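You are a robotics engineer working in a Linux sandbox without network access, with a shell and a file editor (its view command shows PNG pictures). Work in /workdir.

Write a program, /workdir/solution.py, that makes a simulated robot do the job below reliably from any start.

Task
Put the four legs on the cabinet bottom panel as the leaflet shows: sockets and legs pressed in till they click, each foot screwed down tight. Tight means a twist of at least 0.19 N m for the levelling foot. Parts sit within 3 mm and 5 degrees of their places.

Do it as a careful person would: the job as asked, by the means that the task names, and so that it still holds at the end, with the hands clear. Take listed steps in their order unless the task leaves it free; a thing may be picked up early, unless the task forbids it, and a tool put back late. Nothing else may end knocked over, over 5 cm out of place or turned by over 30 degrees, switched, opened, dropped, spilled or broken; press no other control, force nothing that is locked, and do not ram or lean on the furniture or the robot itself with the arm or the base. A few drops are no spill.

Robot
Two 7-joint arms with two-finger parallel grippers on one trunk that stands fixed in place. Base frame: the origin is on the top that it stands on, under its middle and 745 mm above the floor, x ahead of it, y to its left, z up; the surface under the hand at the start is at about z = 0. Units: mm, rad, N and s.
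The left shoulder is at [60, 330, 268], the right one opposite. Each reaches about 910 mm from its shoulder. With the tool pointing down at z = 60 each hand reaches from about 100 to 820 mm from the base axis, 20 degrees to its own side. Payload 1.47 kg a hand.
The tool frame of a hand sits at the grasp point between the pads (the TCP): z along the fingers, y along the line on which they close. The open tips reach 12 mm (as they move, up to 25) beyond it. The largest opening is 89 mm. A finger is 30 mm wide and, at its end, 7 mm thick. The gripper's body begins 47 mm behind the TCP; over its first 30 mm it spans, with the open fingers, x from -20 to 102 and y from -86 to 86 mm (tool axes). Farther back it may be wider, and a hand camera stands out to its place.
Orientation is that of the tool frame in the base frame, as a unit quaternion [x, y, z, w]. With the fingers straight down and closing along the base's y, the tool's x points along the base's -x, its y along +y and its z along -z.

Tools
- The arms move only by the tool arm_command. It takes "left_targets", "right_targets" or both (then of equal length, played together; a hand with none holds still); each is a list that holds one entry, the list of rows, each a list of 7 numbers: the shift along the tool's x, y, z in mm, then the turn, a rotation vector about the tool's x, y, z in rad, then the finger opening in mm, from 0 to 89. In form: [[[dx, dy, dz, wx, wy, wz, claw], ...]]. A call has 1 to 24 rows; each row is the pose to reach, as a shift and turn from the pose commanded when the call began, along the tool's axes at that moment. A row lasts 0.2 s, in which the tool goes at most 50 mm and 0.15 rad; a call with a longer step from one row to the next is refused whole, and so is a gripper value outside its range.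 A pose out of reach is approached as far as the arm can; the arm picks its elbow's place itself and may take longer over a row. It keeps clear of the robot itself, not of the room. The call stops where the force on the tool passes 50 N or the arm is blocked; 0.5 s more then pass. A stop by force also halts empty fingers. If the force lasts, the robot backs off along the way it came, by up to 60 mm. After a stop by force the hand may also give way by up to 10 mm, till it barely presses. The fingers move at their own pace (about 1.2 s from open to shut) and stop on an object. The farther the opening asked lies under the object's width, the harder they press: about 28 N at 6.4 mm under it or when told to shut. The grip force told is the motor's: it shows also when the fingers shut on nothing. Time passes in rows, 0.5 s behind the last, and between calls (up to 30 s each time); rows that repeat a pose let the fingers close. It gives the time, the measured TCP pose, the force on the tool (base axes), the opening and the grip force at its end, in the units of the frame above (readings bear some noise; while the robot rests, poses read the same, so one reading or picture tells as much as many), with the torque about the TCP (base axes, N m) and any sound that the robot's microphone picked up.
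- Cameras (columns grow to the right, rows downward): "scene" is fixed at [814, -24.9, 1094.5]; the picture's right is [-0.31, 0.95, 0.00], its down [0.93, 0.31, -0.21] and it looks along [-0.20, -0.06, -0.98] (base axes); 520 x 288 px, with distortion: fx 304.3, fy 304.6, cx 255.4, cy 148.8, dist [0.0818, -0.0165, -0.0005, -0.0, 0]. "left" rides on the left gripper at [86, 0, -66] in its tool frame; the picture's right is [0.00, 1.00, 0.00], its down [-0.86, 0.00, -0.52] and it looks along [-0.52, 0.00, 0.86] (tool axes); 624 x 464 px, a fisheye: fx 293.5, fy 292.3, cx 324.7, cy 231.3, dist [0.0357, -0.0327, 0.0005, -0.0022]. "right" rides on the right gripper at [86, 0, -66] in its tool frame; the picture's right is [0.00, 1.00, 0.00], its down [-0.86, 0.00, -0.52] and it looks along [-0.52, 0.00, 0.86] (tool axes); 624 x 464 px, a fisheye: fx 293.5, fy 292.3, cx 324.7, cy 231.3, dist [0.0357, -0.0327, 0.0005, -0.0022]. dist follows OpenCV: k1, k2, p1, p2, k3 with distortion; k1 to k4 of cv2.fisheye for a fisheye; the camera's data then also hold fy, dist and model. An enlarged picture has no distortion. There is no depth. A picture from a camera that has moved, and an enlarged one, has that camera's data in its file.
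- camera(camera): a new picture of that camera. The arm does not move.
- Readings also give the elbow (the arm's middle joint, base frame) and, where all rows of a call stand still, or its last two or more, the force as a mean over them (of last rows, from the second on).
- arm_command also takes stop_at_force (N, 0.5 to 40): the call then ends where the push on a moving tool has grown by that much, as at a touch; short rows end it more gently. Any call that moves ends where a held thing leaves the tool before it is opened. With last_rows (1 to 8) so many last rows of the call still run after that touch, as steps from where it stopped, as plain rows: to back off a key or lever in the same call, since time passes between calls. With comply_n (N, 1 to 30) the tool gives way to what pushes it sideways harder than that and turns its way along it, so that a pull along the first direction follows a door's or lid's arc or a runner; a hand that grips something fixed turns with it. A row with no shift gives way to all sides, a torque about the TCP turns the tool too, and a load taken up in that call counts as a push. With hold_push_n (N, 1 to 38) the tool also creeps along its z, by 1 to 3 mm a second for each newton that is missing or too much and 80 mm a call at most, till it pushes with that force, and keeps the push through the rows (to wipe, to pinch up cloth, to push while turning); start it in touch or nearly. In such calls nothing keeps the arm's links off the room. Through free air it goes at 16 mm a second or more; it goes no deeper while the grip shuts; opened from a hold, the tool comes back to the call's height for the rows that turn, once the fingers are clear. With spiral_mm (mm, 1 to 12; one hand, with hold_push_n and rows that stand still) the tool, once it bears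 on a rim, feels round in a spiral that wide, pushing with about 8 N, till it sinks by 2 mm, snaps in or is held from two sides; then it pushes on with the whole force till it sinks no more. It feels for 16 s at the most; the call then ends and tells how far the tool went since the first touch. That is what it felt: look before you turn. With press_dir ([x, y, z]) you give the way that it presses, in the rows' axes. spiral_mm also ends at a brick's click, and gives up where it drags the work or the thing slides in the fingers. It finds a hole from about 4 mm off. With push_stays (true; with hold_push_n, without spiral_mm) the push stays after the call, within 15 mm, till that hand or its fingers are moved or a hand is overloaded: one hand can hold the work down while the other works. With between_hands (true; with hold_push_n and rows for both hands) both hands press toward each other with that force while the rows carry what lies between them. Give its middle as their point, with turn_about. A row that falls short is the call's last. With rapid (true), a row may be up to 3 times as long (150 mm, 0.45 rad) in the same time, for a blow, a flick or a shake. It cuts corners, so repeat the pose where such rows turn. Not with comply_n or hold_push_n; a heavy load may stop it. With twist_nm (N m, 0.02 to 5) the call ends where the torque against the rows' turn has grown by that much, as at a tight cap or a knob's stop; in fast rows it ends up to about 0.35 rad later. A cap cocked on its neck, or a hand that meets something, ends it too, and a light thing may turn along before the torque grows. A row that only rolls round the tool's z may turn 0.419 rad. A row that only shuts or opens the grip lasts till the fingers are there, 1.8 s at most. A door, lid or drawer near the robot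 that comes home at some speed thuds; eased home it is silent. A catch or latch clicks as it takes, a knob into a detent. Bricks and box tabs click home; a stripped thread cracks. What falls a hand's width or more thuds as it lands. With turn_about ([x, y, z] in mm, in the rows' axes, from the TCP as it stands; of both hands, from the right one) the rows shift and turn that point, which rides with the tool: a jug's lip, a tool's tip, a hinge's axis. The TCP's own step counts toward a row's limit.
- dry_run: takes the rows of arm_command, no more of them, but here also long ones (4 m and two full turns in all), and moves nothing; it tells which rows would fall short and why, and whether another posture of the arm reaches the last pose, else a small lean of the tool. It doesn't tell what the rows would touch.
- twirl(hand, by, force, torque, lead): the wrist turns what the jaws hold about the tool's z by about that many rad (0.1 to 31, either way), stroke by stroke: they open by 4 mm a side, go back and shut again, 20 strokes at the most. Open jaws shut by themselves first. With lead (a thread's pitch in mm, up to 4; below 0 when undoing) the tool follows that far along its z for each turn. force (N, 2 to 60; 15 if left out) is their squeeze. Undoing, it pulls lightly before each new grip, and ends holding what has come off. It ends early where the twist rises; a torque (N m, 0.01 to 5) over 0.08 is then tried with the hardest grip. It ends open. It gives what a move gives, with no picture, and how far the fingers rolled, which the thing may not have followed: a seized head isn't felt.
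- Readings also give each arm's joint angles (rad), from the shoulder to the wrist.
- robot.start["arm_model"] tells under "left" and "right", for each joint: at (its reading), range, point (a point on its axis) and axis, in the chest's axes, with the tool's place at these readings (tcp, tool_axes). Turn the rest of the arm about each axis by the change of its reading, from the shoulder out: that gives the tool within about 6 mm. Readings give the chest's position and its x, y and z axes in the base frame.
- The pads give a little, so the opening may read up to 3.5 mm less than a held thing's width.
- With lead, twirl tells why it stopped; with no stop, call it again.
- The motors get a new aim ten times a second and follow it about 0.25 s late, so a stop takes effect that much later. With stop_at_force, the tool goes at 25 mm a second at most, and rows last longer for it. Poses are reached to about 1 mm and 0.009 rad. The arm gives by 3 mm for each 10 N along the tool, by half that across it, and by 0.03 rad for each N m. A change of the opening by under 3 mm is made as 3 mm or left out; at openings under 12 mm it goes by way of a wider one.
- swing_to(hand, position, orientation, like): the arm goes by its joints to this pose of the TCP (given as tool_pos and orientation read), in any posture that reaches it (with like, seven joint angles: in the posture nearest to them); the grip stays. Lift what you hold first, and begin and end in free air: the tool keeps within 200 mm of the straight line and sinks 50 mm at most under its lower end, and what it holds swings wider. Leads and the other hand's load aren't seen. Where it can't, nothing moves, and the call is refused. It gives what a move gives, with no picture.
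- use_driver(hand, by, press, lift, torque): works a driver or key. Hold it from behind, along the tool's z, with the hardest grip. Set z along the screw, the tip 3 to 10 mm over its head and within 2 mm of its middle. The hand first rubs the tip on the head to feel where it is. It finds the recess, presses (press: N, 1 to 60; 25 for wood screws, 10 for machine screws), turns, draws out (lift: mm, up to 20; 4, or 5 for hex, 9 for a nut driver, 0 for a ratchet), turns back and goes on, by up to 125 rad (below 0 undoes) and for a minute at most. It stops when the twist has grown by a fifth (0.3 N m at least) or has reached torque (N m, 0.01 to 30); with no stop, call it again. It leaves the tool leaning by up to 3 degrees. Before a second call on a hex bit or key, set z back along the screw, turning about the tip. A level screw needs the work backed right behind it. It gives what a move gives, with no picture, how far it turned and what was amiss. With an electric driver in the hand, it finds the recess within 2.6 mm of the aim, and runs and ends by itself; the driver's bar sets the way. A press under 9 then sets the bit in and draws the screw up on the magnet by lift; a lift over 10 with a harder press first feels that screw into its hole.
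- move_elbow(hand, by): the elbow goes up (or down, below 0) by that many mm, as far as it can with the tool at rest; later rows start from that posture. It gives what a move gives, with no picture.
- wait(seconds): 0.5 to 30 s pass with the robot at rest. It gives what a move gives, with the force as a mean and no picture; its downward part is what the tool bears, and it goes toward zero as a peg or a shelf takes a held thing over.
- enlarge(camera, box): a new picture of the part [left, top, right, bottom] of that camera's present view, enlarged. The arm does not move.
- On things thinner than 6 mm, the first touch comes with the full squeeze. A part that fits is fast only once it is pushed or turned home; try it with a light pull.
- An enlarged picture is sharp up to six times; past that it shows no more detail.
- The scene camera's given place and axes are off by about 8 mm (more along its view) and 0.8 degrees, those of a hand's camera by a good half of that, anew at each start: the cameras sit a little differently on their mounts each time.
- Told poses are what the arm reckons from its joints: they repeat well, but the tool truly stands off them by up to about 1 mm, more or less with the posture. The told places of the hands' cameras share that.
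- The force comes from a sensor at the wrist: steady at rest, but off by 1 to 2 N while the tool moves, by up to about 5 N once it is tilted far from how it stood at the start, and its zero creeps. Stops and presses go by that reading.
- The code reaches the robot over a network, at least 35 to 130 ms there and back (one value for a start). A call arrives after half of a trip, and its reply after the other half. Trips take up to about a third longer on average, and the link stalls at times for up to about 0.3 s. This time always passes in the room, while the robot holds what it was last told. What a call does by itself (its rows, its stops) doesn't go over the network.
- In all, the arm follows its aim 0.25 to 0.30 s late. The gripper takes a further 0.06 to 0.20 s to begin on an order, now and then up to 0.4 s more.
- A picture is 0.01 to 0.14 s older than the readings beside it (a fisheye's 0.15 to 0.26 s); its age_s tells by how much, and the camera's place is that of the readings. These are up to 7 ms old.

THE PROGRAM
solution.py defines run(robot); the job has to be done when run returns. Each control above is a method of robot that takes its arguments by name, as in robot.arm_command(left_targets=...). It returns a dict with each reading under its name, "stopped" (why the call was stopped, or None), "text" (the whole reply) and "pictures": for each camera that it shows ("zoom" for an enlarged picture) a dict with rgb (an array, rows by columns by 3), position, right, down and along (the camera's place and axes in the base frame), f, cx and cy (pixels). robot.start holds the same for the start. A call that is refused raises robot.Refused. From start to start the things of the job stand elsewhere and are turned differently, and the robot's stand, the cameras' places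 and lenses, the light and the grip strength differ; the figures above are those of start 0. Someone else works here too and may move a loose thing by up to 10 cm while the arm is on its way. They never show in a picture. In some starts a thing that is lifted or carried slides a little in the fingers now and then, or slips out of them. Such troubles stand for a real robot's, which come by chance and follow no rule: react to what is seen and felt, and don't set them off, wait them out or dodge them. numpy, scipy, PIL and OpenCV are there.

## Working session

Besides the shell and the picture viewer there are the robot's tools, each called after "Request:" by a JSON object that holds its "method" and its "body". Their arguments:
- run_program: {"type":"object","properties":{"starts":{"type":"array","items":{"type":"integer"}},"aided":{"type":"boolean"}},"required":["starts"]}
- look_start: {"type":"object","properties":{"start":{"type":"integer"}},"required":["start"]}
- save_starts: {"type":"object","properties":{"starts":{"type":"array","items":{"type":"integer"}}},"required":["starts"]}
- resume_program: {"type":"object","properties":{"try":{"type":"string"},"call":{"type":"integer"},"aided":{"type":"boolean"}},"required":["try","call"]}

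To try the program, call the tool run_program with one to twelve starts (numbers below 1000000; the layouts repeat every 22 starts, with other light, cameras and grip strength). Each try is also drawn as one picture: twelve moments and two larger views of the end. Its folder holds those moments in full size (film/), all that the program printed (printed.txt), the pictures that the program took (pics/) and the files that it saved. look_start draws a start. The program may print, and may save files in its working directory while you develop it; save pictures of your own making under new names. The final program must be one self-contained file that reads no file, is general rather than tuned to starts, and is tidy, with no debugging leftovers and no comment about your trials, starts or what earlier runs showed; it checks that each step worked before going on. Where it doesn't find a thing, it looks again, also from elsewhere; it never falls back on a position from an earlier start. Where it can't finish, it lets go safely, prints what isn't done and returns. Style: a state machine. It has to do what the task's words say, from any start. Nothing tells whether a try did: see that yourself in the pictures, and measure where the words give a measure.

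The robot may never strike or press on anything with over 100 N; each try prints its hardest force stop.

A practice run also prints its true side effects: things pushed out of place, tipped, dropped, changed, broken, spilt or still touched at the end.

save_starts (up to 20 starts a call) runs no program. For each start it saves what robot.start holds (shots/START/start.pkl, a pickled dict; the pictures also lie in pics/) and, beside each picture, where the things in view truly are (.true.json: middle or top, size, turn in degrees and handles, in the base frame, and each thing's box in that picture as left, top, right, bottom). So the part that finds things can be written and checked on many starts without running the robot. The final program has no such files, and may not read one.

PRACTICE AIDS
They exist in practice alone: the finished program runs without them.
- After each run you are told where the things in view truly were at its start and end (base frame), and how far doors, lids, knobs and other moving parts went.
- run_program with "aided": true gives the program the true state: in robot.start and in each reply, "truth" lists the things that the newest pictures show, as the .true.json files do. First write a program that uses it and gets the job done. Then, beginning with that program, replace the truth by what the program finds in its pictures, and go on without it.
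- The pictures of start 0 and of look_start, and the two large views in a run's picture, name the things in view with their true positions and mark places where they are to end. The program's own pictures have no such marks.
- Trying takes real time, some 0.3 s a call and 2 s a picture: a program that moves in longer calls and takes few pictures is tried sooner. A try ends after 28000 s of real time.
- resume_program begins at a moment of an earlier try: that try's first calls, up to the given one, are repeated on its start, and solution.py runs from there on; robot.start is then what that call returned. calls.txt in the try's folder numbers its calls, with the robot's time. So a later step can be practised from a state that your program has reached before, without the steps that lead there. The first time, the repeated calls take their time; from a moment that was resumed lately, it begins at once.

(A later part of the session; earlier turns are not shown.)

View /workdir/pics/sc.png

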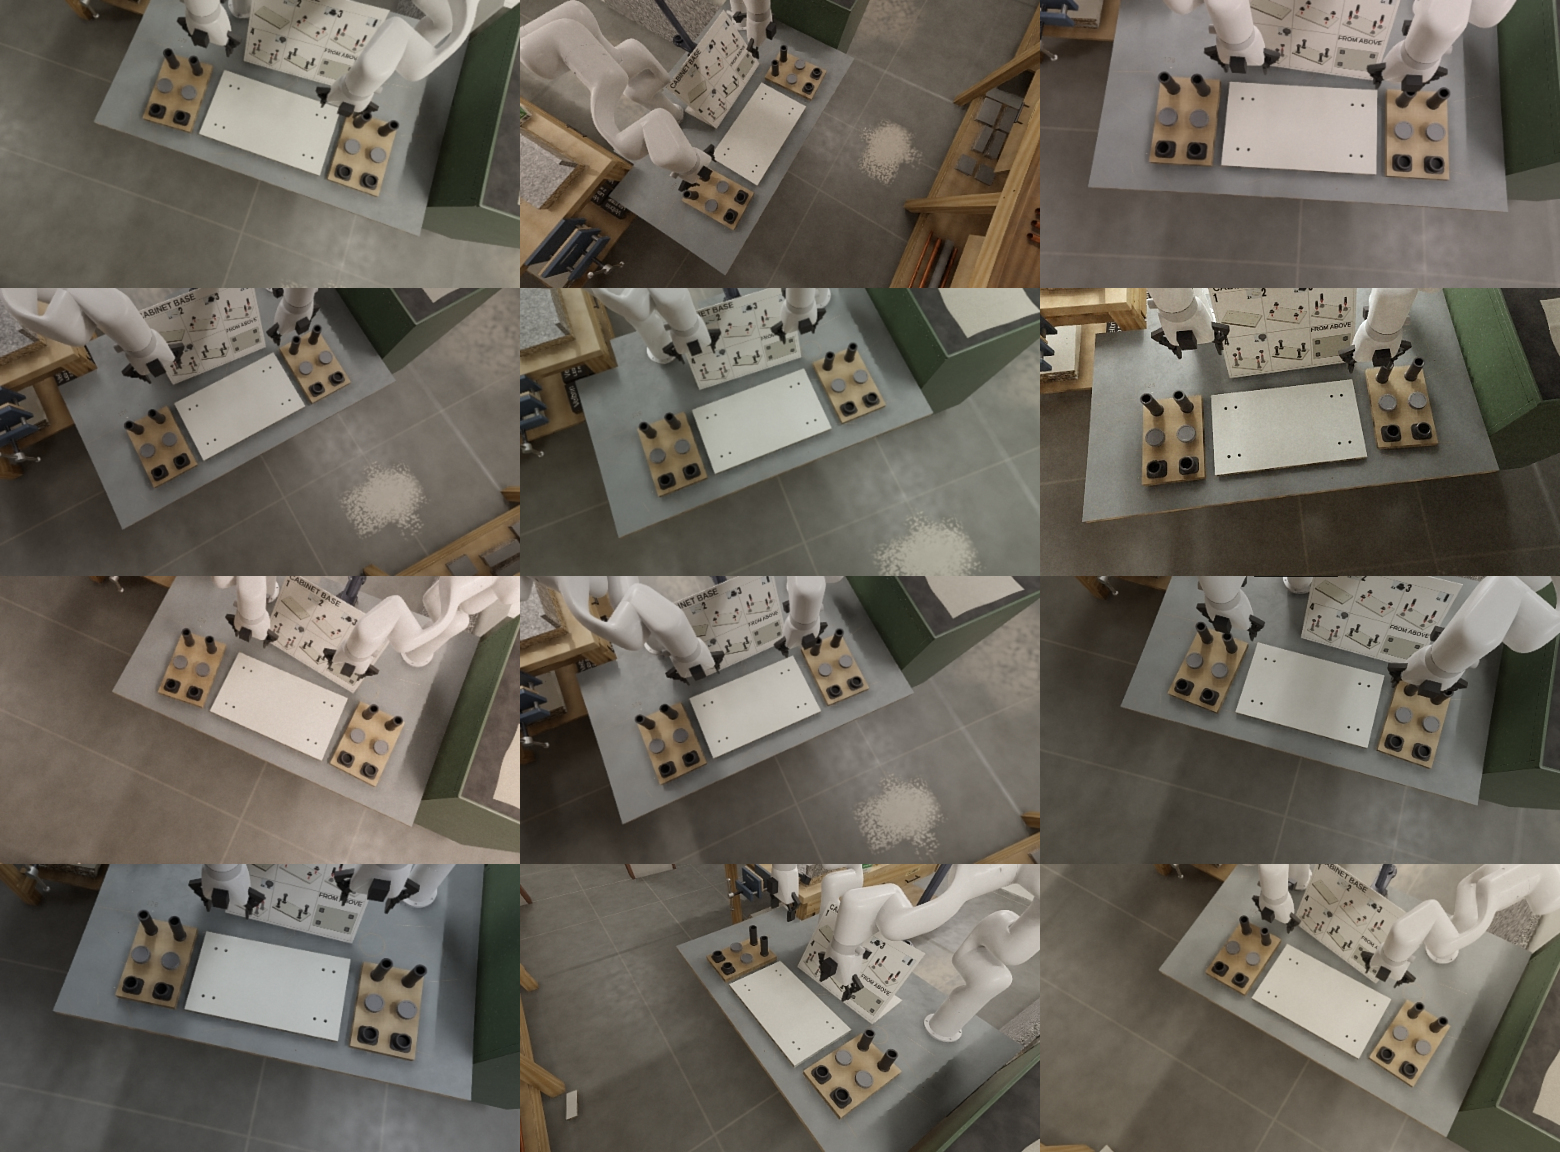

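```bash
mkdir -p /workdir/dev; cd /workdir; cat > dev/base.py <<'EOF'
import numpy as np, cv2, time
from scipy.spatial.transform import Rotation as Rot

DOWN = np.array([[-1.,0,0],[0,1,0],[0,0,-1]])
def Rz(a): return Rot.from_rotvec([0,0,a]).as_matrix()
def Ry(a): return Rot.from_rotvec([0,a,0]).as_matrix()
def Rx(a): return Rot.from_rotvec([a,0,0]).as_matrix()

class Bot:
    def __init__(s, robot):
        s.r = robot; s.last = robot.start
        s.claw = {'left':89.,'right':89.}
    def upd(s, r):
        if 'left_tool_pos' in r: s.last = r
        return r
    def pose(s,h):
        return np.array(s.last[h+'_tool_pos'],float), Rot.from_quat(s.last[h+'_orientation']).as_matrix()
    def go(s,h,p,R=None,claw=None,step=40.,astep=0.12,hold=0,**kw):
        p0,R0 = s.pose(h)
        if R is None: R=R0
        if claw is not None: s.claw[h]=claw
        d = R0.T@(np.array(p,float)-p0); w = Rot.from_matrix(R0.T@R).as_rotvec()
        n = max(1,int(np.ceil(max(np.linalg.norm(d)/step,np.linalg.norm(w)/astep))))
        if n+hold>24:
            f=20/n
            r=s.go(h,p0+(np.array(p)-p0)*f,R0@Rot.from_rotvec(w*f).as_matrix(),None,step,astep,0,**kw)
            if r['stopped']: return r
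            return s.go(h,p,R,None,step,astep,hold,**kw)
        rows=[[*map(float,d*min(i,n)/n),*map(float,w*min(i,n)/n),float(s.claw[h])] for i in range(1,n+1+hold)]
        return s.upd(s.r.arm_command(**{h+'_targets':[rows]},**kw))
def show(r,tag=''):
    print('---',tag); print(r['text'])
EOF
cat dev/base.py > solution.py; cat >> solution.py <<'EOF'
def run(robot):
    b=Bot(robot)
    r=b.go('left',[450,300,300],DOWN); show(r); print(r.keys(), r['pictures'].keys())
    r=b.go('right',[450,-420,300],DOWN); show(r)
    r=robot.camera(camera='scene'); show(r); print(r.keys())
    r=robot.enlarge(camera='scene',box=[220,0,360,90]); show(r); print({k:v for k,v in r['pictures']['zoom'].items() if k!='rgb'}, r['pictures']['zoom']['rgb'].shape)
    # hand camera towards leaflet
    r=b.go('right',[520,-60,250],Ry(0.9)@DOWN); show(r)
    r=robot.camera(camera='right')
    r=b.go('right',[450,-60,200],Ry(1.3)@DOWN); show(r)
    r=robot.camera(camera='right')
    r=robot.enlarge(camera='right',box=[150,50,500,330]); show(r)
    r=b.go('right',[520,-60,250],Ry(0.9)@DOWN); show(r)
    r=b.go('right',[450,-420,300],DOWN); show(r)
    r=b.go('left',[580,275,150],DOWN); show(r)
    r=robot.camera(camera='left')
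    r=b.go('left',[650,275,130],DOWN); show(r)
    r=robot.camera(camera='left')
EOF
```

```text
(no output)
```

Request:
{"method": "run_program", "body": {"starts": [2], "aided": true}}

```text
start 2: the program ran to its end; ended at 15 s after 15 calls; force stops 0; side effects: none; picture: runs/003_start2/film.png
truly, at the start (base frame, mm): leg socket middle [580.0, -471.0, 31.0], turned 90.0 degrees; cabinet leg middle [390.0, -471.0, 59.0], turned 90.0 degrees; levelling foot middle [485.0, -471.0, 27.0], turned 90.0 degrees; leg socket middle [580.0, -379.0, 31.0], turned 90.0 degrees; cabinet leg middle [390.0, -379.0, 59.0], turned 90.0 degrees; levelling foot middle [485.0, -379.0, 27.0], turned 90.0 degrees; leg socket middle [580.0, 229.0, 31.0], turned 90.0 degrees; cabinet leg middle [390.0, 229.0, 59.0], turned 90.0 degrees; levelling foot middle [485.0, 229.0, 27.0], turned 90.0 degrees; leg socket middle [580.0, 321.0, 31.0], turned 90.0 degrees; cabinet leg middle [390.0, 321.0, 59.0], turned 90.0 degrees; levelling foot middle [485.0, 321.0, 27.0], turned 90.0 degrees; cabinet bottom panel middle [485.0, -75.0, 9.0], turned 90.0 degrees; leg holder middle [485.0, 275.0, 11.0], turned 90.0 degrees; cabinet base leaflet middle [201.0, -48.0, 133.0], turned 85.0 degrees; leg holder middle [485.0, -425.0, 11.0], turned 90.0 degrees
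truly, at the end (base frame, mm): leg socket middle [580.0, -471.0, 31.0], turned 90.0 degrees; cabinet leg middle [390.0, -471.0, 59.0], turned 90.0 degrees; levelling foot middle [485.0, -471.0, 27.0], turned 90.0 degrees; leg socket middle [580.0, -379.0, 31.0], turned 90.0 degrees; cabinet leg middle [390.0, -379.0, 59.0], turned 90.0 degrees; levelling foot middle [485.0, -379.0, 27.0], turned 90.0 degrees; leg socket middle [580.0, 229.0, 31.0], turned 90.0 degrees; cabinet leg middle [390.0, 229.0, 59.0], turned 90.0 degrees; levelling foot middle [485.0, 229.0, 27.0], turned 90.0 degrees; leg socket middle [580.0, 321.0, 31.0], turned 90.0 degrees; cabinet leg middle [390.0, 321.0, 59.0], turned 90.0 degrees; levelling foot middle [485.0, 321.0, 27.0], turned 90.0 degrees; leg holder middle [485.0, 275.0, 11.0], turned 90.0 degrees; leg holder middle [485.0, -425.0, 11.0], turned 90.0 degrees; cabinet bottom panel middle [485.0, -75.0, 9.0], turned 90.0 degrees
 of: [5.236, -0.873]
chest position: [-0.2, 0.0, 268.1]
chest axes: [[1.0, 0.0, 0.0], [0.0, 1.0, 0.0], [0.0, 0.0, 1.0]]
--- 
time_s: 11.8
left_tool_pos: [449.9, 300.1, 299.8]
left_orientation: [0.0, 1.0, 0.0, 0.0]
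left_force: [-0.3, -0.3, 0.3]
left_wrist_torque: [0.05, -0.04, -0.01]
left_finger_gap: 88.7
left_gripper_force: 0.0
left_joint angles: [0.555, -0.328, -0.412, 2.136, -0.134, 1.311, -2.944]
left_elbow: [29.9, 374.0, 561.2]
right_tool_pos: [450.5, -418.6, 301.6]
right_orientation: [-0.002, 1.0, -0.003, 0.001]
right_force: [0.3, 0.1, 0.0]
right_wrist_torque: [-0.01, 0.04, 0.01]
right_finger_gap: 88.7
right_gripper_force: 0.0
right_joint angles: [1.621, -1.295, -0.956, 1.997, -1.03, 1.976, -2.468]
right_elbow: [116.2, -601.0, 376.9]
right joints allow a turn about the tool's z of: [6.283, -0.698]
chest position: [-0.2, 0.0, 268.1]
chest axes: [[1.0, 0.0, 0.0], [0.0, 1.0, 0.0], [0.0, 0.0, 1.0]]
--- 
time_s: 13.7
left_tool_pos: [580.1, 275.4, 149.2]
left_orientation: [0.0, 1.0, 0.0, -0.002]
left_force: [-0.3, -0.5, -0.2]
left_wrist_torque: [0.08, -0.05, 0.0]
left_finger_gap: 88.7
left_gripper_force: 0.1
left_joint angles: [0.211, 0.262, -0.113, 1.948, 0.037, 0.937, -3.063]
left_elbow: [185.0, 309.1, 538.0]
right_tool_pos: [450.4, -418.8, 301.6]
right_orientation: [-0.001, 1.0, -0.002, 0.001]
right_force: [-0.2, -0.1, 0.2]
right_wrist_torque: [0.01, -0.03, 0.0]
right_finger_gap: 88.7
right_gripper_force: 0.1
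right_joint angles: [1.62, -1.295, -0.955, 1.997, -1.03, 1.976, -2.468]
right_elbow: [116.2, -601.0, 376.9]
left joints allow a turn about the tool's z of: [0.0, -6.283]
chest position: [-0.2, 0.0, 268.1]
chest axes: [[1.0, -0.0001, 0.0], [0.0001, 1.0, 0.0], [0.0, 0.0, 1.0]]
--- 
time_s: 15.2
left_tool_pos: [650.0, 274.3, 131.4]
left_orientation: [0.0, 1.0, 0.0, 0.001]
left_force: [0.2, 0.1, 0.2]
left_wrist_torque: [-0.01, 0.03, -0.01]
left_finger_gap: 88.7
left_gripper_force: 0.1
left_joint angles: [0.129, 0.501, -0.042, 1.648, 0.023, 0.991, -3.063]
left_elbow: [244.9, 307.9, 500.2]
right_tool_pos: [450.5, -418.8, 301.6]
right_orientation: [-0.001, 1.0, -0.003, 0.001]
right_force: [-0.2, 0.1, 0.1]
right_wrist_torque: [-0.01, -0.04, 0.0]
right_finger_gap: 88.7
right_gripper_force: 0.1
right_joint angles: [1.62, -1.295, -0.956, 1.997, -1.03, 1.976, -2.468]
right_elbow: [116.2, -601.0, 376.9]
left joints allow a turn about the tool's z of: [0.0, -6.283]
chest position: [-0.2, 0.0, 268.1]
chest axes: [[1.0, 0.0, 0.0], [0.0, 1.0, 0.0], [0.0, 0.0, 1.0]]
```

```bash
cd /workdir; ls -R runs/003_start2; cat runs/003_start2/calls.txt | cut -c1-200; head -c 5000 runs/003_start2/printed.txt
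```

```text
runs/003_start2:
calls.txt
film
film.png
pics
printed.txt
solution.py

runs/003_start2/film:
00_0s.png
01_0s.png
02_4s.png
03_4s.png
04_4s.png
05_9s.png
06_9s.png
07_14s.png
08_14s.png
09_14s.png
10_15s.png
11_15s.png

runs/003_start2/pics:
000_left.json
000_left.png
000_right.json
000_right.png
000_scene.json
000_scene.png
003_scene.json
003_scene.png
004_zoom.json
004_zoom.png
006_right.json
006_right.png
008_right.json
008_right.png
009_zoom.json
009_zoom.png
015_left.json
015_left.png
017_left.json
017_left.png
1 1.5 s arm_command
2 3.3 s arm_command
3 3.5 s camera
4 3.6 s enlarge
5 6.3 s arm_command
6 6.5 s camera
7 7.4 s arm_command
8 7.6 s camera
9 7.7 s enlarge
10 8.6 s arm_command
11 11.8 s arm_command
12 13.7 s arm_command
13 13.8 s camera
14 15.2 s arm_command
15 15.3 s camera
--- 
time_s: 1.5
left_tool_pos: [449.9, 300.3, 300.0]
left_orientation: [0.0, 1.0, -0.002, 0.0]
left_force: [-0.2, 0.0, 0.2]
left_wrist_torque: [0.01, -0.03, 0.0]
left_finger_gap: 88.7
left_gripper_force: 0.1
left_joint angles: [0.555, -0.328, -0.414, 2.136, -0.131, 1.311, -2.948]
left_elbow: [28.9, 374.4, 561.0]
right_tool_pos: [407.0, -219.6, 255.3]
right_orientation: [0.0, 1.0, 0.0, 0.001]
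right_force: [0.0, 0.0, 0.0]
right_wrist_torque: [0.01, 0.0, 0.0]
right_finger_gap: 88.7
right_gripper_force: 0.1
right_joint angles: [1.339, -0.613, -0.846, 2.309, -0.464, 1.297, -2.417]
right_elbow: [66.0, -475.2, 528.0]
left joints allow a turn about the tool's z of: [0.175, -6.283]
chest position: [-0.2, 0.0, 268.1]
chest axes: [[1.0, 0.0001, 0.0], [-0.0001, 1.0, 0.0], [0.0, 0.0, 1.0]]
dict_keys(['stopped', 'text', 'time_s', 'left_tool_pos', 'left_orientation', 'left_force', 'left_wrist_torque', 'left_finger_gap', 'left_gripper_force', 'left_joint angles', 'left_elbow', 'right_tool_pos', 'right_orientation', 'right_force', 'right_wrist_torque', 'right_finger_gap', 'right_gripper_force', 'right_joint angles', 'right_elbow', "left joints allow a turn about the tool's z of", 'chest position', 'chest axes', 'truth', 'pictures']) dict_keys([])
--- 
time_s: 3.3
left_tool_pos: [449.9, 300.2, 300.0]
left_orientation: [0.0, 1.0, 0.0, 0.0]
left_force: [-0.2, -0.1, 0.3]
left_wrist_torque: [0.02, -0.04, -0.01]
left_finger_gap: 88.7
left_gripper_force: 0.1
left_joint angles: [0.555, -0.328, -0.412, 2.136, -0.134, 1.311, -2.944]
left_elbow: [30.1, 373.9, 561.1]
right_tool_pos: [449.9, -420.5, 299.8]
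right_orientation: [0.0, 1.0, 0.001, 0.0]
right_force: [0.0, 0.4, 0.2]
right_wrist_torque: [-0.06, 0.0, 0.0]
right_finger_gap: 88.7
right_gripper_force: 0.1
right_joint angles: [1.185, -0.735, -1.044, 2.066, -0.616, 1.511, -2.822]
right_elbow: [35.0, -511.2, 503.1]
right joints allow a turn about the tool's z of: [6.283, -0.698]
chest position: [-0.2, 0.0, 268.1]
chest axes: [[1.0, 0.0, 0.0], [0.0, 1.0, 0.0], [0.0, 0.0, 1.0]]
--- 
taken
dict_keys(['stopped', 'text', 'taken', 'truth', 'pictures'])
--- 
3.27 times; it has an f, cx and cy of its own
{'position': array([ 797.7,  -78.2, 1105.6]), 'right': array([-0.0759,  0.9971,  0.    ]), 'down': array([ 0.9706,  0.0739, -0.2293]), 'along': array([-0.2286, -0.0174, -0.9734]), 'f': 1205.5, 'cx': 148.1, 'cy': 478.9, 'age_s': 0.119} (289, 520, 3)
--- 
time_s: 6.3
left_tool_pos: [449.9, 300.4, 300.0]
left_orientation: [0.0, 1.0, 0.0, 0.0]
left_force: [-0.3, -0.1, 0.1]
left_wrist_torque: [0.01, -0.04, -0.01]
left_finger_gap: 88.7
left_gripper_force: 0.1
left_joint angles: [0.555, -0.328, -0.412, 2.136, -0.134, 1.311, -2.944]
left_elbow: [29.0, 374.0, 561.1]
right_tool_pos: [510.3, -110.1, 255.5]
right_orientation: [0.001, 0.926, -0.001, -0.376]
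right_force: [0.3, 1.0, -1.3]
right_wrist_torque: [-0.1, 0.17, 0.12]
right_finger_gap: 88.7
right_gripper_force: 0.1
right_joint angles: [3.056, -1.143, -1.831, 0.714, -0.525, 2.316, -2.258]
right_elbow: [336.0, -303.1, 376.9]
right hand out of reach, approached as far as the arm can: row 9 (row 9: joint 1 at its end (1 is at the shoulder); short by 16.0 mm and 0.035 rad)
right joints allow a turn about the tool's z of: [5.236, -0.873]
chest position: [-0.2, 0.0, 268.1]
chest axes: [[1.0, 0.0001, 0.0], [-0.0001, 1.0, 0.0], [0.0, 0.0, 1.0]]
--- 
time_s: 7.4
left_tool_pos: [449.8, 300.3, 300.0]
left_orientation: [0.0, 1.0, 0.0, 0.0]
left_force: [-0.2, 0.1, 0.0]
left_wrist_torque: [-0.01, -0.04, -0.01]
left_finger_gap: 88.7
left_gripper_force: 0.0
left_joint angles: [0.555, -0.328, -0.412, 2.136, -0.134, 1.311, -2.944]
left_elbow: [29.0, 374.0, 561.1]
right_tool_pos: [504.8, -107.9, 251.3]
right_orientation: [0.0, 0.919, 0.001, -0.395]
right_force: [0.5, 0.8, -1.1]
right_wrist_torque: [-0.07, 0.15, 0.09]
right_finger_gap: 88.7
right_gripper_force: 0.1
right_joint angles: [3.053, -1.216, -1.691, 0.7, -0.604, 2.36, -2.196]
right_elbow: [340.9, -303.1, 364.1]
right hand out of reach, approached as far as the arm can: row 1 (row 1: joint 1 at its end (1 is at the shoulder); short by 12.0 mm and 0.07 rad)
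right joints allow a turn about the tool's z of: [5.236, -0.873]
chest position: [-0.2, 0.0, 268.1]
chest axes: [[1.0, 0.0, 0.0], [0.0, 1.0, 0.0], [0.0, 0.0, 1.0]]
--- 
1.34 times; it has an f, cx and cy of its own
--- 
time_s: 8.6
left_tool_pos: [449.8, 300.3, 300.0]
left_orientation: [0.0, 1.0, 0.0, 0.0]
left_force: [-0.3, 0.1, 0.1]
left_wrist_torque: [-0.01, -0.03, 0.0]
left_finger_gap: 88.7
left_gripper_force: 0.1
left_joint angles: [0.555, -0.328, -0.412, 2.136, -0.134, 1.311, -2.944]
left_elbow: [29.0, 374.0, 561.1]
right_tool_pos: [504.6, -106.9, 251.6]
right_orientation: [0.0, 0.919, 0.002, -0.395]
right_force: [0.5, 0.6, -0.6]
right_wrist_torque: [-0.05, 0.12, 0.07]
right_finger_gap: 88.7
right_gripper_force: 0.0
right_joint angles: [3.056, -1.216, -1.693, 0.695, -0.604, 2.361, -2.196]
right_elbow: [340.0, -302.0, 363.9]
right hand out of reach, app
```

View /workdir/runs/003_start2/film.png

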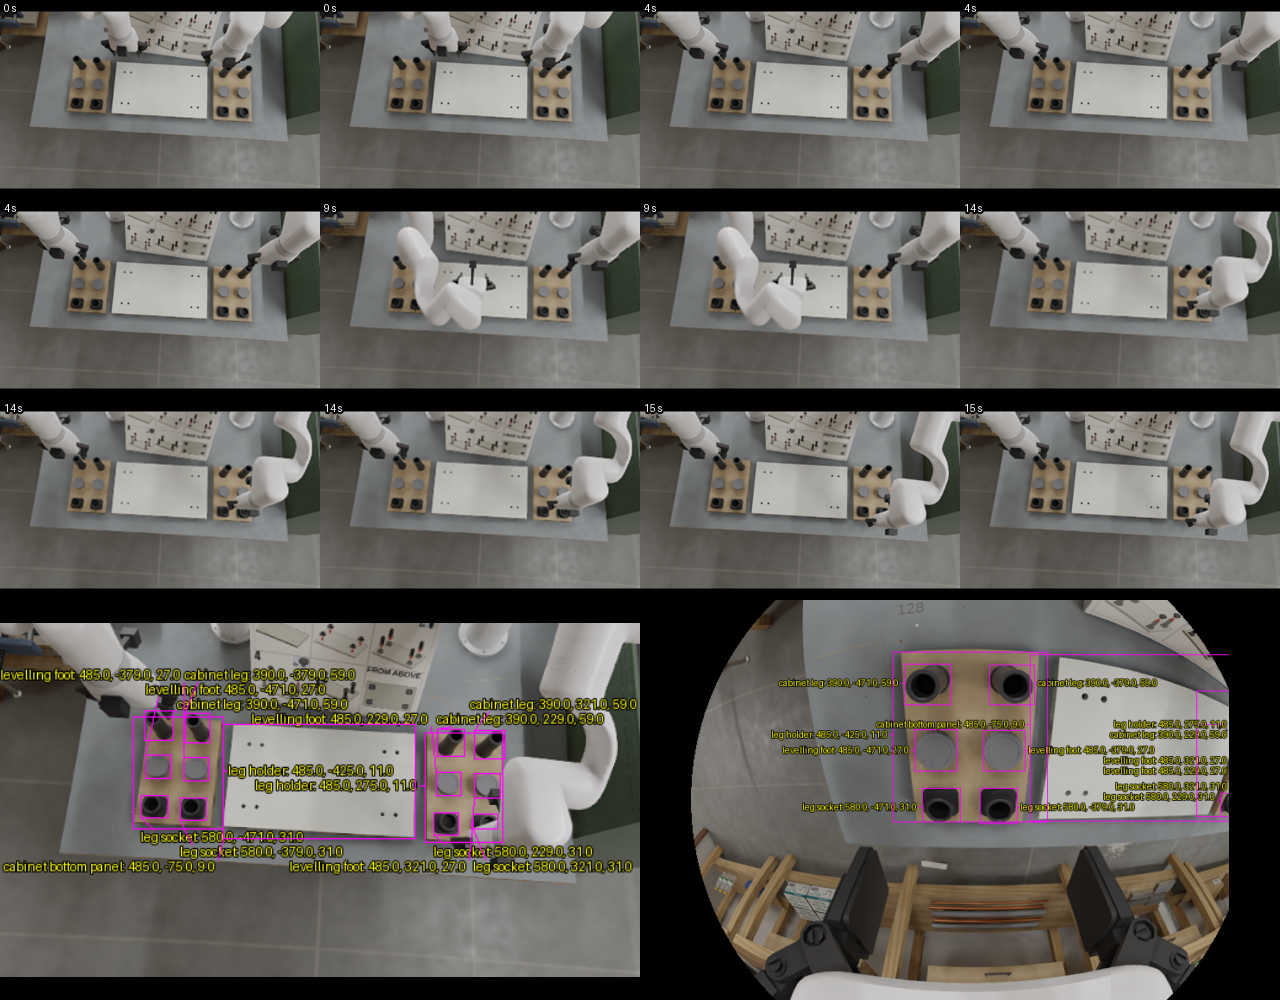

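View /workdir/runs/003_start2/pics/009_zoom.png

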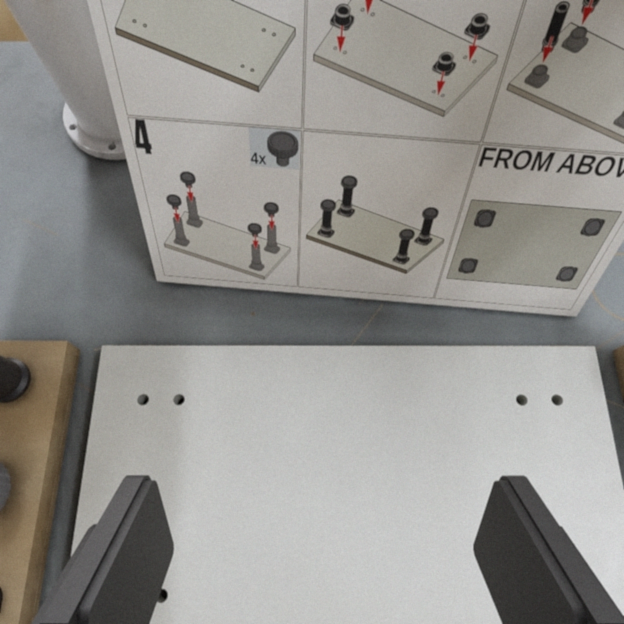

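View /workdir/runs/003_start2/pics/004_zoom.png

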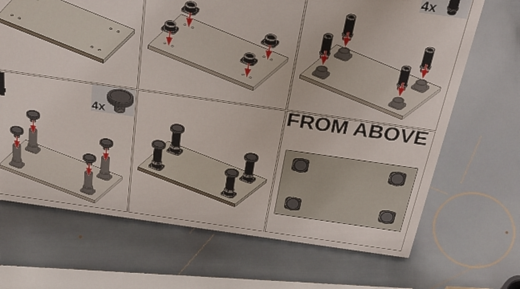

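View /workdir/runs/003_start2/pics/015_left.png

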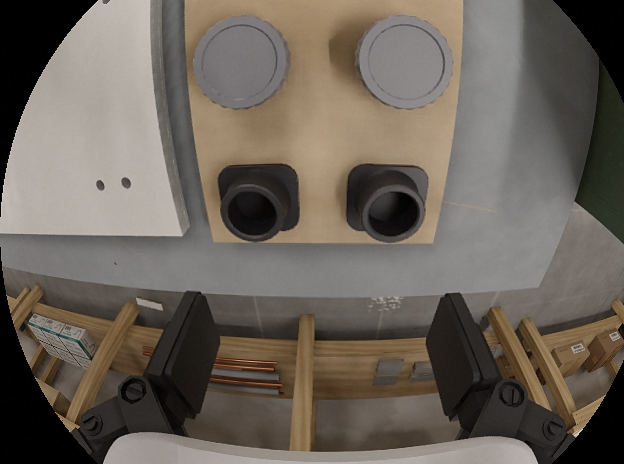

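View /workdir/runs/003_start2/pics/017_left.png

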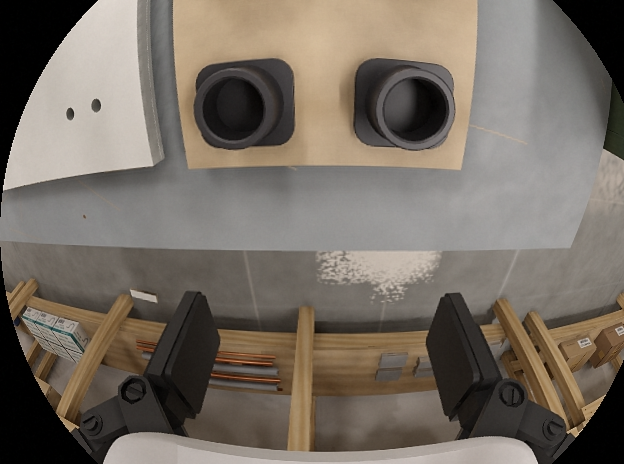

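```bash
cd /workdir; cat dev/base.py > solution.py; cat >> solution.py <<'EOF'
def proj(p,P):
    d=np.array(P,float)-p['position']; x,y,z=d@p['right'],d@p['down'],d@p['along']
    if p.get('model')=='fisheye':
        r=np.hypot(x,y); th=np.arctan2(r,z); k=p['dist']; td=th*(1+k[0]*th**2+k[1]*th**4+k[2]*th**6+k[3]*th**8)
        return np.array([p['cx']+p['f']*td*x/r,p['cy']+p['fy']*td*y/r])
    return np.array([p['cx']+p['f']*x/z,p['cy']+p['f']*y/z])
def brief(r,h,tag):
    print(tag,r['time_s'],r[h+'_tool_pos'],'F',r[h+'_force'],'T',r[h+'_wrist_torque'],'gap',r[h+'_finger_gap'],r[h+'_gripper_force'],r['stopped'],[ (k,r[k]) for k in r if 'sound' in k])
def run(robot):
    b=Bot(robot)
    b.go('left',[450,300,300],DOWN)
    r=b.go('right',[450,-420,300],DOWN)
    # leaflet, camera on the far side looking back
    Rb=Rz(np.pi*0.999)@DOWN
    r=b.go('right',[450,-300,300],Rz(-1.5)@DOWN); show(r)
    r=b.go('right',[470,-60,300],Rz(-3.14)@DOWN); show(r)
    r=b.go('right',[450,-60,250],Ry(0.35)@Rz(-3.14)@DOWN); show(r)
    p=robot.camera(camera='right')['pictures']['right']
    for P in ([160,-190,200],[160,-50,200],[160,90,200],[240,-190,70],[240,-50,70],[240,90,70]):
        u=proj(p,P); print(u)
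        robot.enlarge(camera='right',box=[int(max(0,u[0]-80)),int(max(0,u[1]-80)),int(min(623,u[0]+80)),int(min(463,u[1]+80))])
    r=b.go('right',[470,-200,300],Rz(-1.57)@DOWN); show(r)
    # viewer: right hand looks to +y, about level
    Rv=Rx(0.9)@Rz(-1.57)@DOWN
    r=b.go('right',[500,-60,150],Rv); show(r)
    p=robot.camera(camera='right')['pictures']['right']
    print(p['position'],p['along'])
    for name,xy,z in (('socket',(580,229),42),('foot',(485,229),44),('leg',(390,229),95)):
        b.go('left',[*xy,200],DOWN,claw=80)
        r=b.go('left',[*xy,z],DOWN,step=25); brief(r,'left','down')
        r=b.go('left',[*xy,z],DOWN,claw=0); brief(r,'left','grip'); 
        r=b.go('left',[*xy,z+50],DOWN,step=5); brief(r,'left','lift')
        r=b.go('left',[*xy,220],DOWN); brief(r,'left','up')
        robot.camera(camera='left')
        r=b.go('left',[500,130,z+160],DOWN); brief(r,'left','show')
        r=robot.camera(camera='right'); p=r['pictures']['right']
        print([t for t in r['truth'] if t['centre'][2]>100])
        u=proj(p,[500,130,160+z/2+5]); print(u); w=60 if name!='leg' else 100
        robot.enlarge(camera='right',box=[int(max(0,u[0]-w)),int(max(0,u[1]-w)),int(min(623,u[0]+w)),int(min(463,u[1]+w))])
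        b.go('left',[*xy,220],DOWN)
        b.go('left',[*xy,z+50],DOWN)
        r=b.go('left',[*xy,z],DOWN,step=5,stop_at_force=8); brief(r,'left','put')
        r=b.go('left',b.pose('left')[0],DOWN,claw=80); brief(r,'left','open')
        b.go('left',[*xy,200],DOWN)
EOF
```

```text
(no output)
```

Request:
{"method": "run_program", "body": {"starts": [2], "aided": true}}

```text
start 2: the program ran to its end; ended at 82 s after 57 calls; force stops 0; side effects: none; picture: runs/004_start2/film.png
truly, at the start (base frame, mm): leg socket middle [580.0, -471.0, 31.0], turned 90.0 degrees; cabinet leg middle [390.0, -471.0, 59.0], turned 90.0 degrees; levelling foot middle [485.0, -471.0, 27.0], turned 90.0 degrees; leg socket middle [580.0, -379.0, 31.0], turned 90.0 degrees; cabinet leg middle [390.0, -379.0, 59.0], turned 90.0 degrees; levelling foot middle [485.0, -379.0, 27.0], turned 90.0 degrees; leg socket middle [580.0, 229.0, 31.0], turned 90.0 degrees; cabinet leg middle [390.0, 229.0, 59.0], turned 90.0 degrees; levelling foot middle [485.0, 229.0, 27.0], turned 90.0 degrees; leg socket middle [580.0, 321.0, 31.0], turned 90.0 degrees; cabinet leg middle [390.0, 321.0, 59.0], turned 90.0 degrees; levelling foot middle [485.0, 321.0, 27.0], turned 90.0 degrees; cabinet bottom panel middle [485.0, -75.0, 9.0], turned 90.0 degrees; leg holder middle [485.0, 275.0, 11.0], turned 90.0 degrees; cabinet base leaflet middle [201.0, -48.0, 133.0], turned 85.0 degrees; leg holder middle [485.0, -425.0, 11.0], turned 90.0 degrees
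truly, at the end (base frame, mm): leg socket middle [580.0, -471.0, 31.0], turned 90.0 degrees; cabinet leg middle [390.0, -471.0, 59.0], turned 90.0 degrees; levelling foot middle [485.0, -471.0, 27.0], turned 90.0 degrees; leg socket middle [580.0, -379.0, 31.0], turned 90.0 degrees; cabinet leg middle [390.0, -379.0, 59.0], turned 90.0 degrees; levelling foot middle [485.0, -379.0, 27.0], turned 90.0 degrees; leg socket middle [580.0, 229.0, 31.0], turned 90.0 degrees; cabinet leg middle [391.0, 229.0, 59.0], turned 90.0 degrees; levelling foot middle [485.0, 229.0, 27.0], turned 90.0 degrees; leg socket middle [580.0, 321.0, 31.0], turned 90.0 degrees; cabinet leg middle [390.0, 321.0, 59.0], turned 90.0 degrees; levelling foot middle [485.0, 321.0, 27.0], turned 90.0 degrees; cabinet bottom panel middle [485.0, -75.0, 9.0], turned 90.0 degrees; leg holder middle [485.0, 275.0, 11.0], turned 90.0 degrees; cabinet base leaflet middle [201.0, -48.0, 133.0], turned 85.0 degrees; leg holder middle [485.0, -425.0, 11.0], turned 90.0 degrees
01, 0.0] gap 58.1 27.2 None []
[{'name': 'leg socket', 'centre': [500.0, 130.0, 189.0], 'size': [58.0, 52.0, 39.0], 'yaw': 90.0, 'tilt': 0, 'foot_top_z': [169.0, 208.0]}, {'name': 'cabinet base leaflet', 'centre': [201.0, -48.0, 133.0], 'size': [420.0, 193.0, 265.0], 'yaw': 85.0, 'tilt': 0, 'foot_top_z': [0.0, 265.0]}]
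[324.26526925 -17.86579494]
put 38.5 [581.0, 228.4, 44.1] F [-0.5, 0.0, 2.5] T [-0.01, -0.07, 0.0] gap 58.1 27.3 None []
open 39.9 [580.5, 228.7, 42.3] F [0.0, -0.4, 0.4] T [0.07, -0.01, 0.0] gap 79.9 0.1 None []
down 46.3 [485.0, 229.4, 43.5] F [-0.2, -0.1, 0.3] T [0.01, -0.02, 0.0] gap 79.9 0.0 None []
grip 47.7 [485.6, 229.0, 44.7] F [0.0, -0.2, 2.2] T [0.02, -0.05, -0.01] gap 55.8 27.5 None []
lift 50.4 [485.3, 229.4, 93.8] F [0.0, -0.1, -0.3] T [0.02, 0.0, -0.01] gap 55.8 27.2 None []
up 52.0 [484.1, 228.8, 220.1] F [-0.1, 0.2, -0.5] T [-0.03, -0.03, -0.02] gap 55.8 27.2 None []
show 53.5 [500.4, 130.0, 203.7] F [-0.3, -0.2, -0.1] T [0.02, -0.06, -0.01] gap 55.8 27.3 None []
[{'name': 'levelling foot', 'centre': [500.0, 130.0, 186.0], 'size': [56.0, 56.0, 42.0], 'yaw': 90.0, 'tilt': 0, 'foot_top_z': [165.0, 208.0]}, {'name': 'cabinet base leaflet', 'centre': [201.0, -48.0, 133.0], 'size': [420.0, 193.0, 265.0], 'yaw': 85.0, 'tilt': 0, 'foot_top_z': [0.0, 265.0]}]
[324.00688235 -19.08731873]
put 59.2 [484.6, 229.2, 44.7] F [-0.4, -0.2, 1.4] T [0.03, -0.04, 0.0] gap 55.8 27.5 None []
open 60.6 [484.5, 228.9, 43.7] F [-0.2, 0.0, 0.2] T [0.0, -0.04, 0.0] gap 79.9 0.1 None []
down 65.1 [390.8, 228.6, 94.8] F [0.0, 0.1, 0.0] T [-0.01, -0.01, 0.0] gap 79.9 0.1 None []
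grip 66.5 [389.6, 229.4, 95.6] F [0.2, 0.0, 0.2] T [-0.05, 0.02, -0.01] gap 34.7 27.9 None []
lift 69.2 [390.0, 228.6, 144.4] F [-0.4, 0.3, -0.4] T [-0.04, -0.06, -0.01] gap 34.7 28.2 None []
up 70.3 [389.9, 229.1, 220.1] F [-0.2, 0.1, -1.0] T [-0.03, -0.03, -0.01] gap 34.7 28.4 None []
show 72.7 [498.7, 130.4, 255.4] F [-0.4, 0.1, -0.3] T [-0.02, -0.05, -0.01] gap 34.7 27.3 None []
[{'name': 'cabinet leg', 'centre': [500.0, 131.0, 218.0], 'size': [41.0, 41.0, 105.0], 'yaw': 90.0, 'tilt': 0, 'foot_top_z': [166.0, 271.0]}, {'name': 'cabinet base leaflet', 'centre': [201.0, -48.0, 133.0], 'size': [420.0, 193.0, 265.0], 'yaw': 85.0, 'tilt': 0, 'foot_top_z': [0.0, 265.0]}]
[324.53598205 -53.96358645]
put 79.4 [390.3, 229.4, 95.5] F [-1.3, 0.6, 3.7] T [-0.05, 0.02, -0.02] gap 34.7 27.7 None []
open 80.8 [389.8, 229.6, 94.5] F [0.0, -0.2, 0.0] T [0.03, 0.0, -0.01] gap 80.2 0.1 None []
```

```bash
cd /workdir; ls runs/004_start2/pics/*.png; grep -v -E "^(left_|chest|right_(force|wrist|finger|gripper))" runs/004_start2/printed.txt | cut -c1-220 | head -80; python3 -c "
import cv2,numpy as np,glob
f=sorted(glob.glob('/workdir/runs/004_start2/pics/*zoom.png'))
ims=[cv2.resize(cv2.imread(i),(520,520)) for i in f[:6]]
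cv2.imwrite('/workdir/pics/a.png',np.vstack([np.hstack(ims[i*3:i*3+3]) for i in range(2)]))
"
```

```text
runs/004_start2/pics/000_left.png
runs/004_start2/pics/000_right.png
runs/004_start2/pics/000_scene.png
runs/004_start2/pics/007_right.png
runs/004_start2/pics/009_zoom.png
runs/004_start2/pics/010_zoom.png
runs/004_start2/pics/011_zoom.png
runs/004_start2/pics/012_zoom.png
runs/004_start2/pics/013_zoom.png
runs/004_start2/pics/014_zoom.png
runs/004_start2/pics/018_right.png
runs/004_start2/pics/026_left.png
runs/004_start2/pics/028_right.png
runs/004_start2/pics/029_zoom.png
runs/004_start2/pics/043_left.png
runs/004_start2/pics/046_right.png
runs/004_start2/pics/047_zoom.png
runs/004_start2/pics/061_left.png
runs/004_start2/pics/063_right.png
runs/004_start2/pics/064_zoom.png
--- 
time_s: 6.6
right_tool_pos: [450.2, -299.1, 299.9]
right_orientation: [0.68, 0.733, -0.002, 0.0]
right_joint angles: [0.944, -0.412, -0.723, 2.124, -0.278, 1.347, -1.316]
right_elbow: [41.0, -416.1, 551.9]
right joints allow a turn about the tool's z of: [4.538, -2.443]
--- 
time_s: 10.1
right_tool_pos: [470.4, -59.5, 300.6]
right_orientation: [1.0, -0.002, 0.0, 0.002]
right_joint angles: [0.932, 0.045, -0.358, 1.782, 0.014, 1.318, 0.576]
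right_elbow: [112.1, -291.0, 558.8]
right joints allow a turn about the tool's z of: [2.443, -3.491]
--- 
time_s: 11.5
right_tool_pos: [450.3, -60.3, 250.3]
right_orientation: [0.985, 0.003, -0.173, -0.003]
right_joint angles: [0.902, 0.271, -0.447, 1.639, 0.269, 1.574, 0.403]
right_elbow: [154.9, -247.1, 538.1]
right joints allow a turn about the tool's z of: [3.142, -3.491]
[420.37367478 365.80601507]
[316.92375592 369.42147225]
[215.17845917 362.84839446]
[422.826041   255.01338147]
[317.70084067 255.02846067]
[214.30413397 253.23587123]
--- 
time_s: 16.2
right_tool_pos: [470.2, -200.0, 299.5]
right_orientation: [0.707, 0.707, -0.001, -0.001]
right_joint angles: [0.799, -0.183, -0.45, 2.011, -0.082, 1.299, -1.194]
right_elbow: [70.9, -350.9, 565.2]
right joints allow a turn about the tool's z of: [4.189, -1.92]
--- 
time_s: 18.6
right_tool_pos: [500.0, -60.5, 150.5]
right_orientation: [0.637, 0.638, 0.308, -0.304]
right_joint angles: [0.85, 0.236, -0.616, 2.218, 1.337, 1.028, -2.248]
right_elbow: [155.1, -267.0, 542.9]
right joints allow a turn about the tool's z of: [5.236, -0.698]
[499.4 -58.  259.3] [ 0.0061  0.3464 -0.9381]
down 24.2 [580.3, 228.6, 41.2] F [0.0, -0.3, 0.1] T [0.05, 0.0, 0.0] gap 79.9 0.1 None []
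grip 26.6 [580.7, 228.7, 44.0] F [0.6, 0.3, 4.1] T [0.07, 0.08, -0.03] gap 58.1 26.9 None []
lift 29.3 [579.1, 228.7, 89.5] F [0.0, 0.0, -0.2] T [0.0, 0.01, -0.01] gap 58.1 26.6 None []
up 30.7 [579.8, 229.7, 219.8] F [0.1, -0.1, -0.1] T [0.02, 0.01, -0.01] gap 58.1 26.8 None []
show 32.3 [500.3, 129.8, 202.1] F [-0.1, 0.0, -0.6] T [-0.01, -0.01, 0.0] gap 58.1 27.2 None []
[{'name': 'leg socket', 'centre': [500.0, 130.0, 189.0], 'size': [58.0, 52.0, 39.0], 'yaw': 90.0, 'tilt': 0, 'foot_top_z': [169.0, 208.0]}, {'name': 'cabinet base leaflet', 'centre': [201.0, -48.0, 133.0], 'size': [420.0
[324.26526925 -17.86579494]
put 38.5 [581.0, 228.4, 44.1] F [-0.5, 0.0, 2.5] T [-0.01, -0.07, 0.0] gap 58.1 27.3 None []
open 39.9 [580.5, 228.7, 42.3] F [0.0, -0.4, 0.4] T [0.07, -0.01, 0.0] gap 79.9 0.1 None []
down 46.3 [485.0, 229.4, 43.5] F [-0.2, -0.1, 0.3] T [0.01, -0.02, 0.0] gap 79.9 0.0 None []
grip 47.7 [485.6, 229.0, 44.7] F [0.0, -0.2, 2.2] T [0.02, -0.05, -0.01] gap 55.8 27.5 None []
lift 50.4 [485.3, 229.4, 93.8] F [0.0, -0.1, -0.3] T [0.02, 0.0, -0.01] gap 55.8 27.2 None []
up 52.0 [484.1, 228.8, 220.1] F [-0.1, 0.2, -0.5] T [-0.03, -0.03, -0.02] gap 55.8 27.2 None []
show 53.5 [500.4, 130.0, 203.7] F [-0.3, -0.2, -0.1] T [0.02, -0.06, -0.01] gap 55.8 27.3 None []
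[{'name': 'levelling foot', 'centre': [500.0, 130.0, 186.0], 'size': [56.0, 56.0, 42.0], 'yaw': 90.0, 'tilt': 0, 'foot_top_z': [165.0, 208.0]}, {'name': 'cabinet base leaflet', 'centre': [201.0, -48.0, 133.0], 'size': [4
[324.00688235 -19.08731873]
put 59.2 [484.6, 229.2, 44.7] F [-0.4, -0.2, 1.4] T [0.03, -0.04, 0.0] gap 55.8 27.5 None []
open 60.6 [484.5, 228.9, 43.7] F [-0.2, 0.0, 0.2] T [0.0, -0.04, 0.0] gap 79.9 0.1 None []
down 65.1 [390.8, 228.6, 94.8] F [0.0, 0.1, 0.0] T [-0.01, -0.01, 0.0] gap 79.9 0.1 None []
grip 66.5 [389.6, 229.4, 95.6] F [0.2, 0.0, 0.2] T [-0.05, 0.02, -0.01] gap 34.7 27.9 None []
lift 69.2 [390.0, 228.6, 144.4] F [-0.4, 0.3, -0.4] T [-0.04, -0.06, -0.01] gap 34.7 28.2 None []
up 70.3 [389.9, 229.1, 220.1] F [-0.2, 0.1, -1.0] T [-0.03, -0.03, -0.01] gap 34.7 28.4 None []
show 72.7 [498.7, 130.4, 255.4] F [-0.4, 0.1, -0.3] T [-0.02, -0.05, -0.01] gap 34.7 27.3 None []
[{'name': 'cabinet leg', 'centre': [500.0, 131.0, 218.0], 'size': [41.0, 41.0, 105.0], 'yaw': 90.0, 'tilt': 0, 'foot_top_z': [166.0, 271.0]}, {'name': 'cabinet base leaflet', 'centre': [201.0, -48.0, 133.0], 'size': [420
[324.53598205 -53.96358645]
put 79.4 [390.3, 229.4, 95.5] F [-1.3, 0.6, 3.7] T [-0.05, 0.02, -0.02] gap 34.7 27.7 None []
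open 80.8 [389.8, 229.6, 94.5] F [0.0, -0.2, 0.0] T [0.03, 0.0, -0.01] gap 80.2 0.1 None []
```

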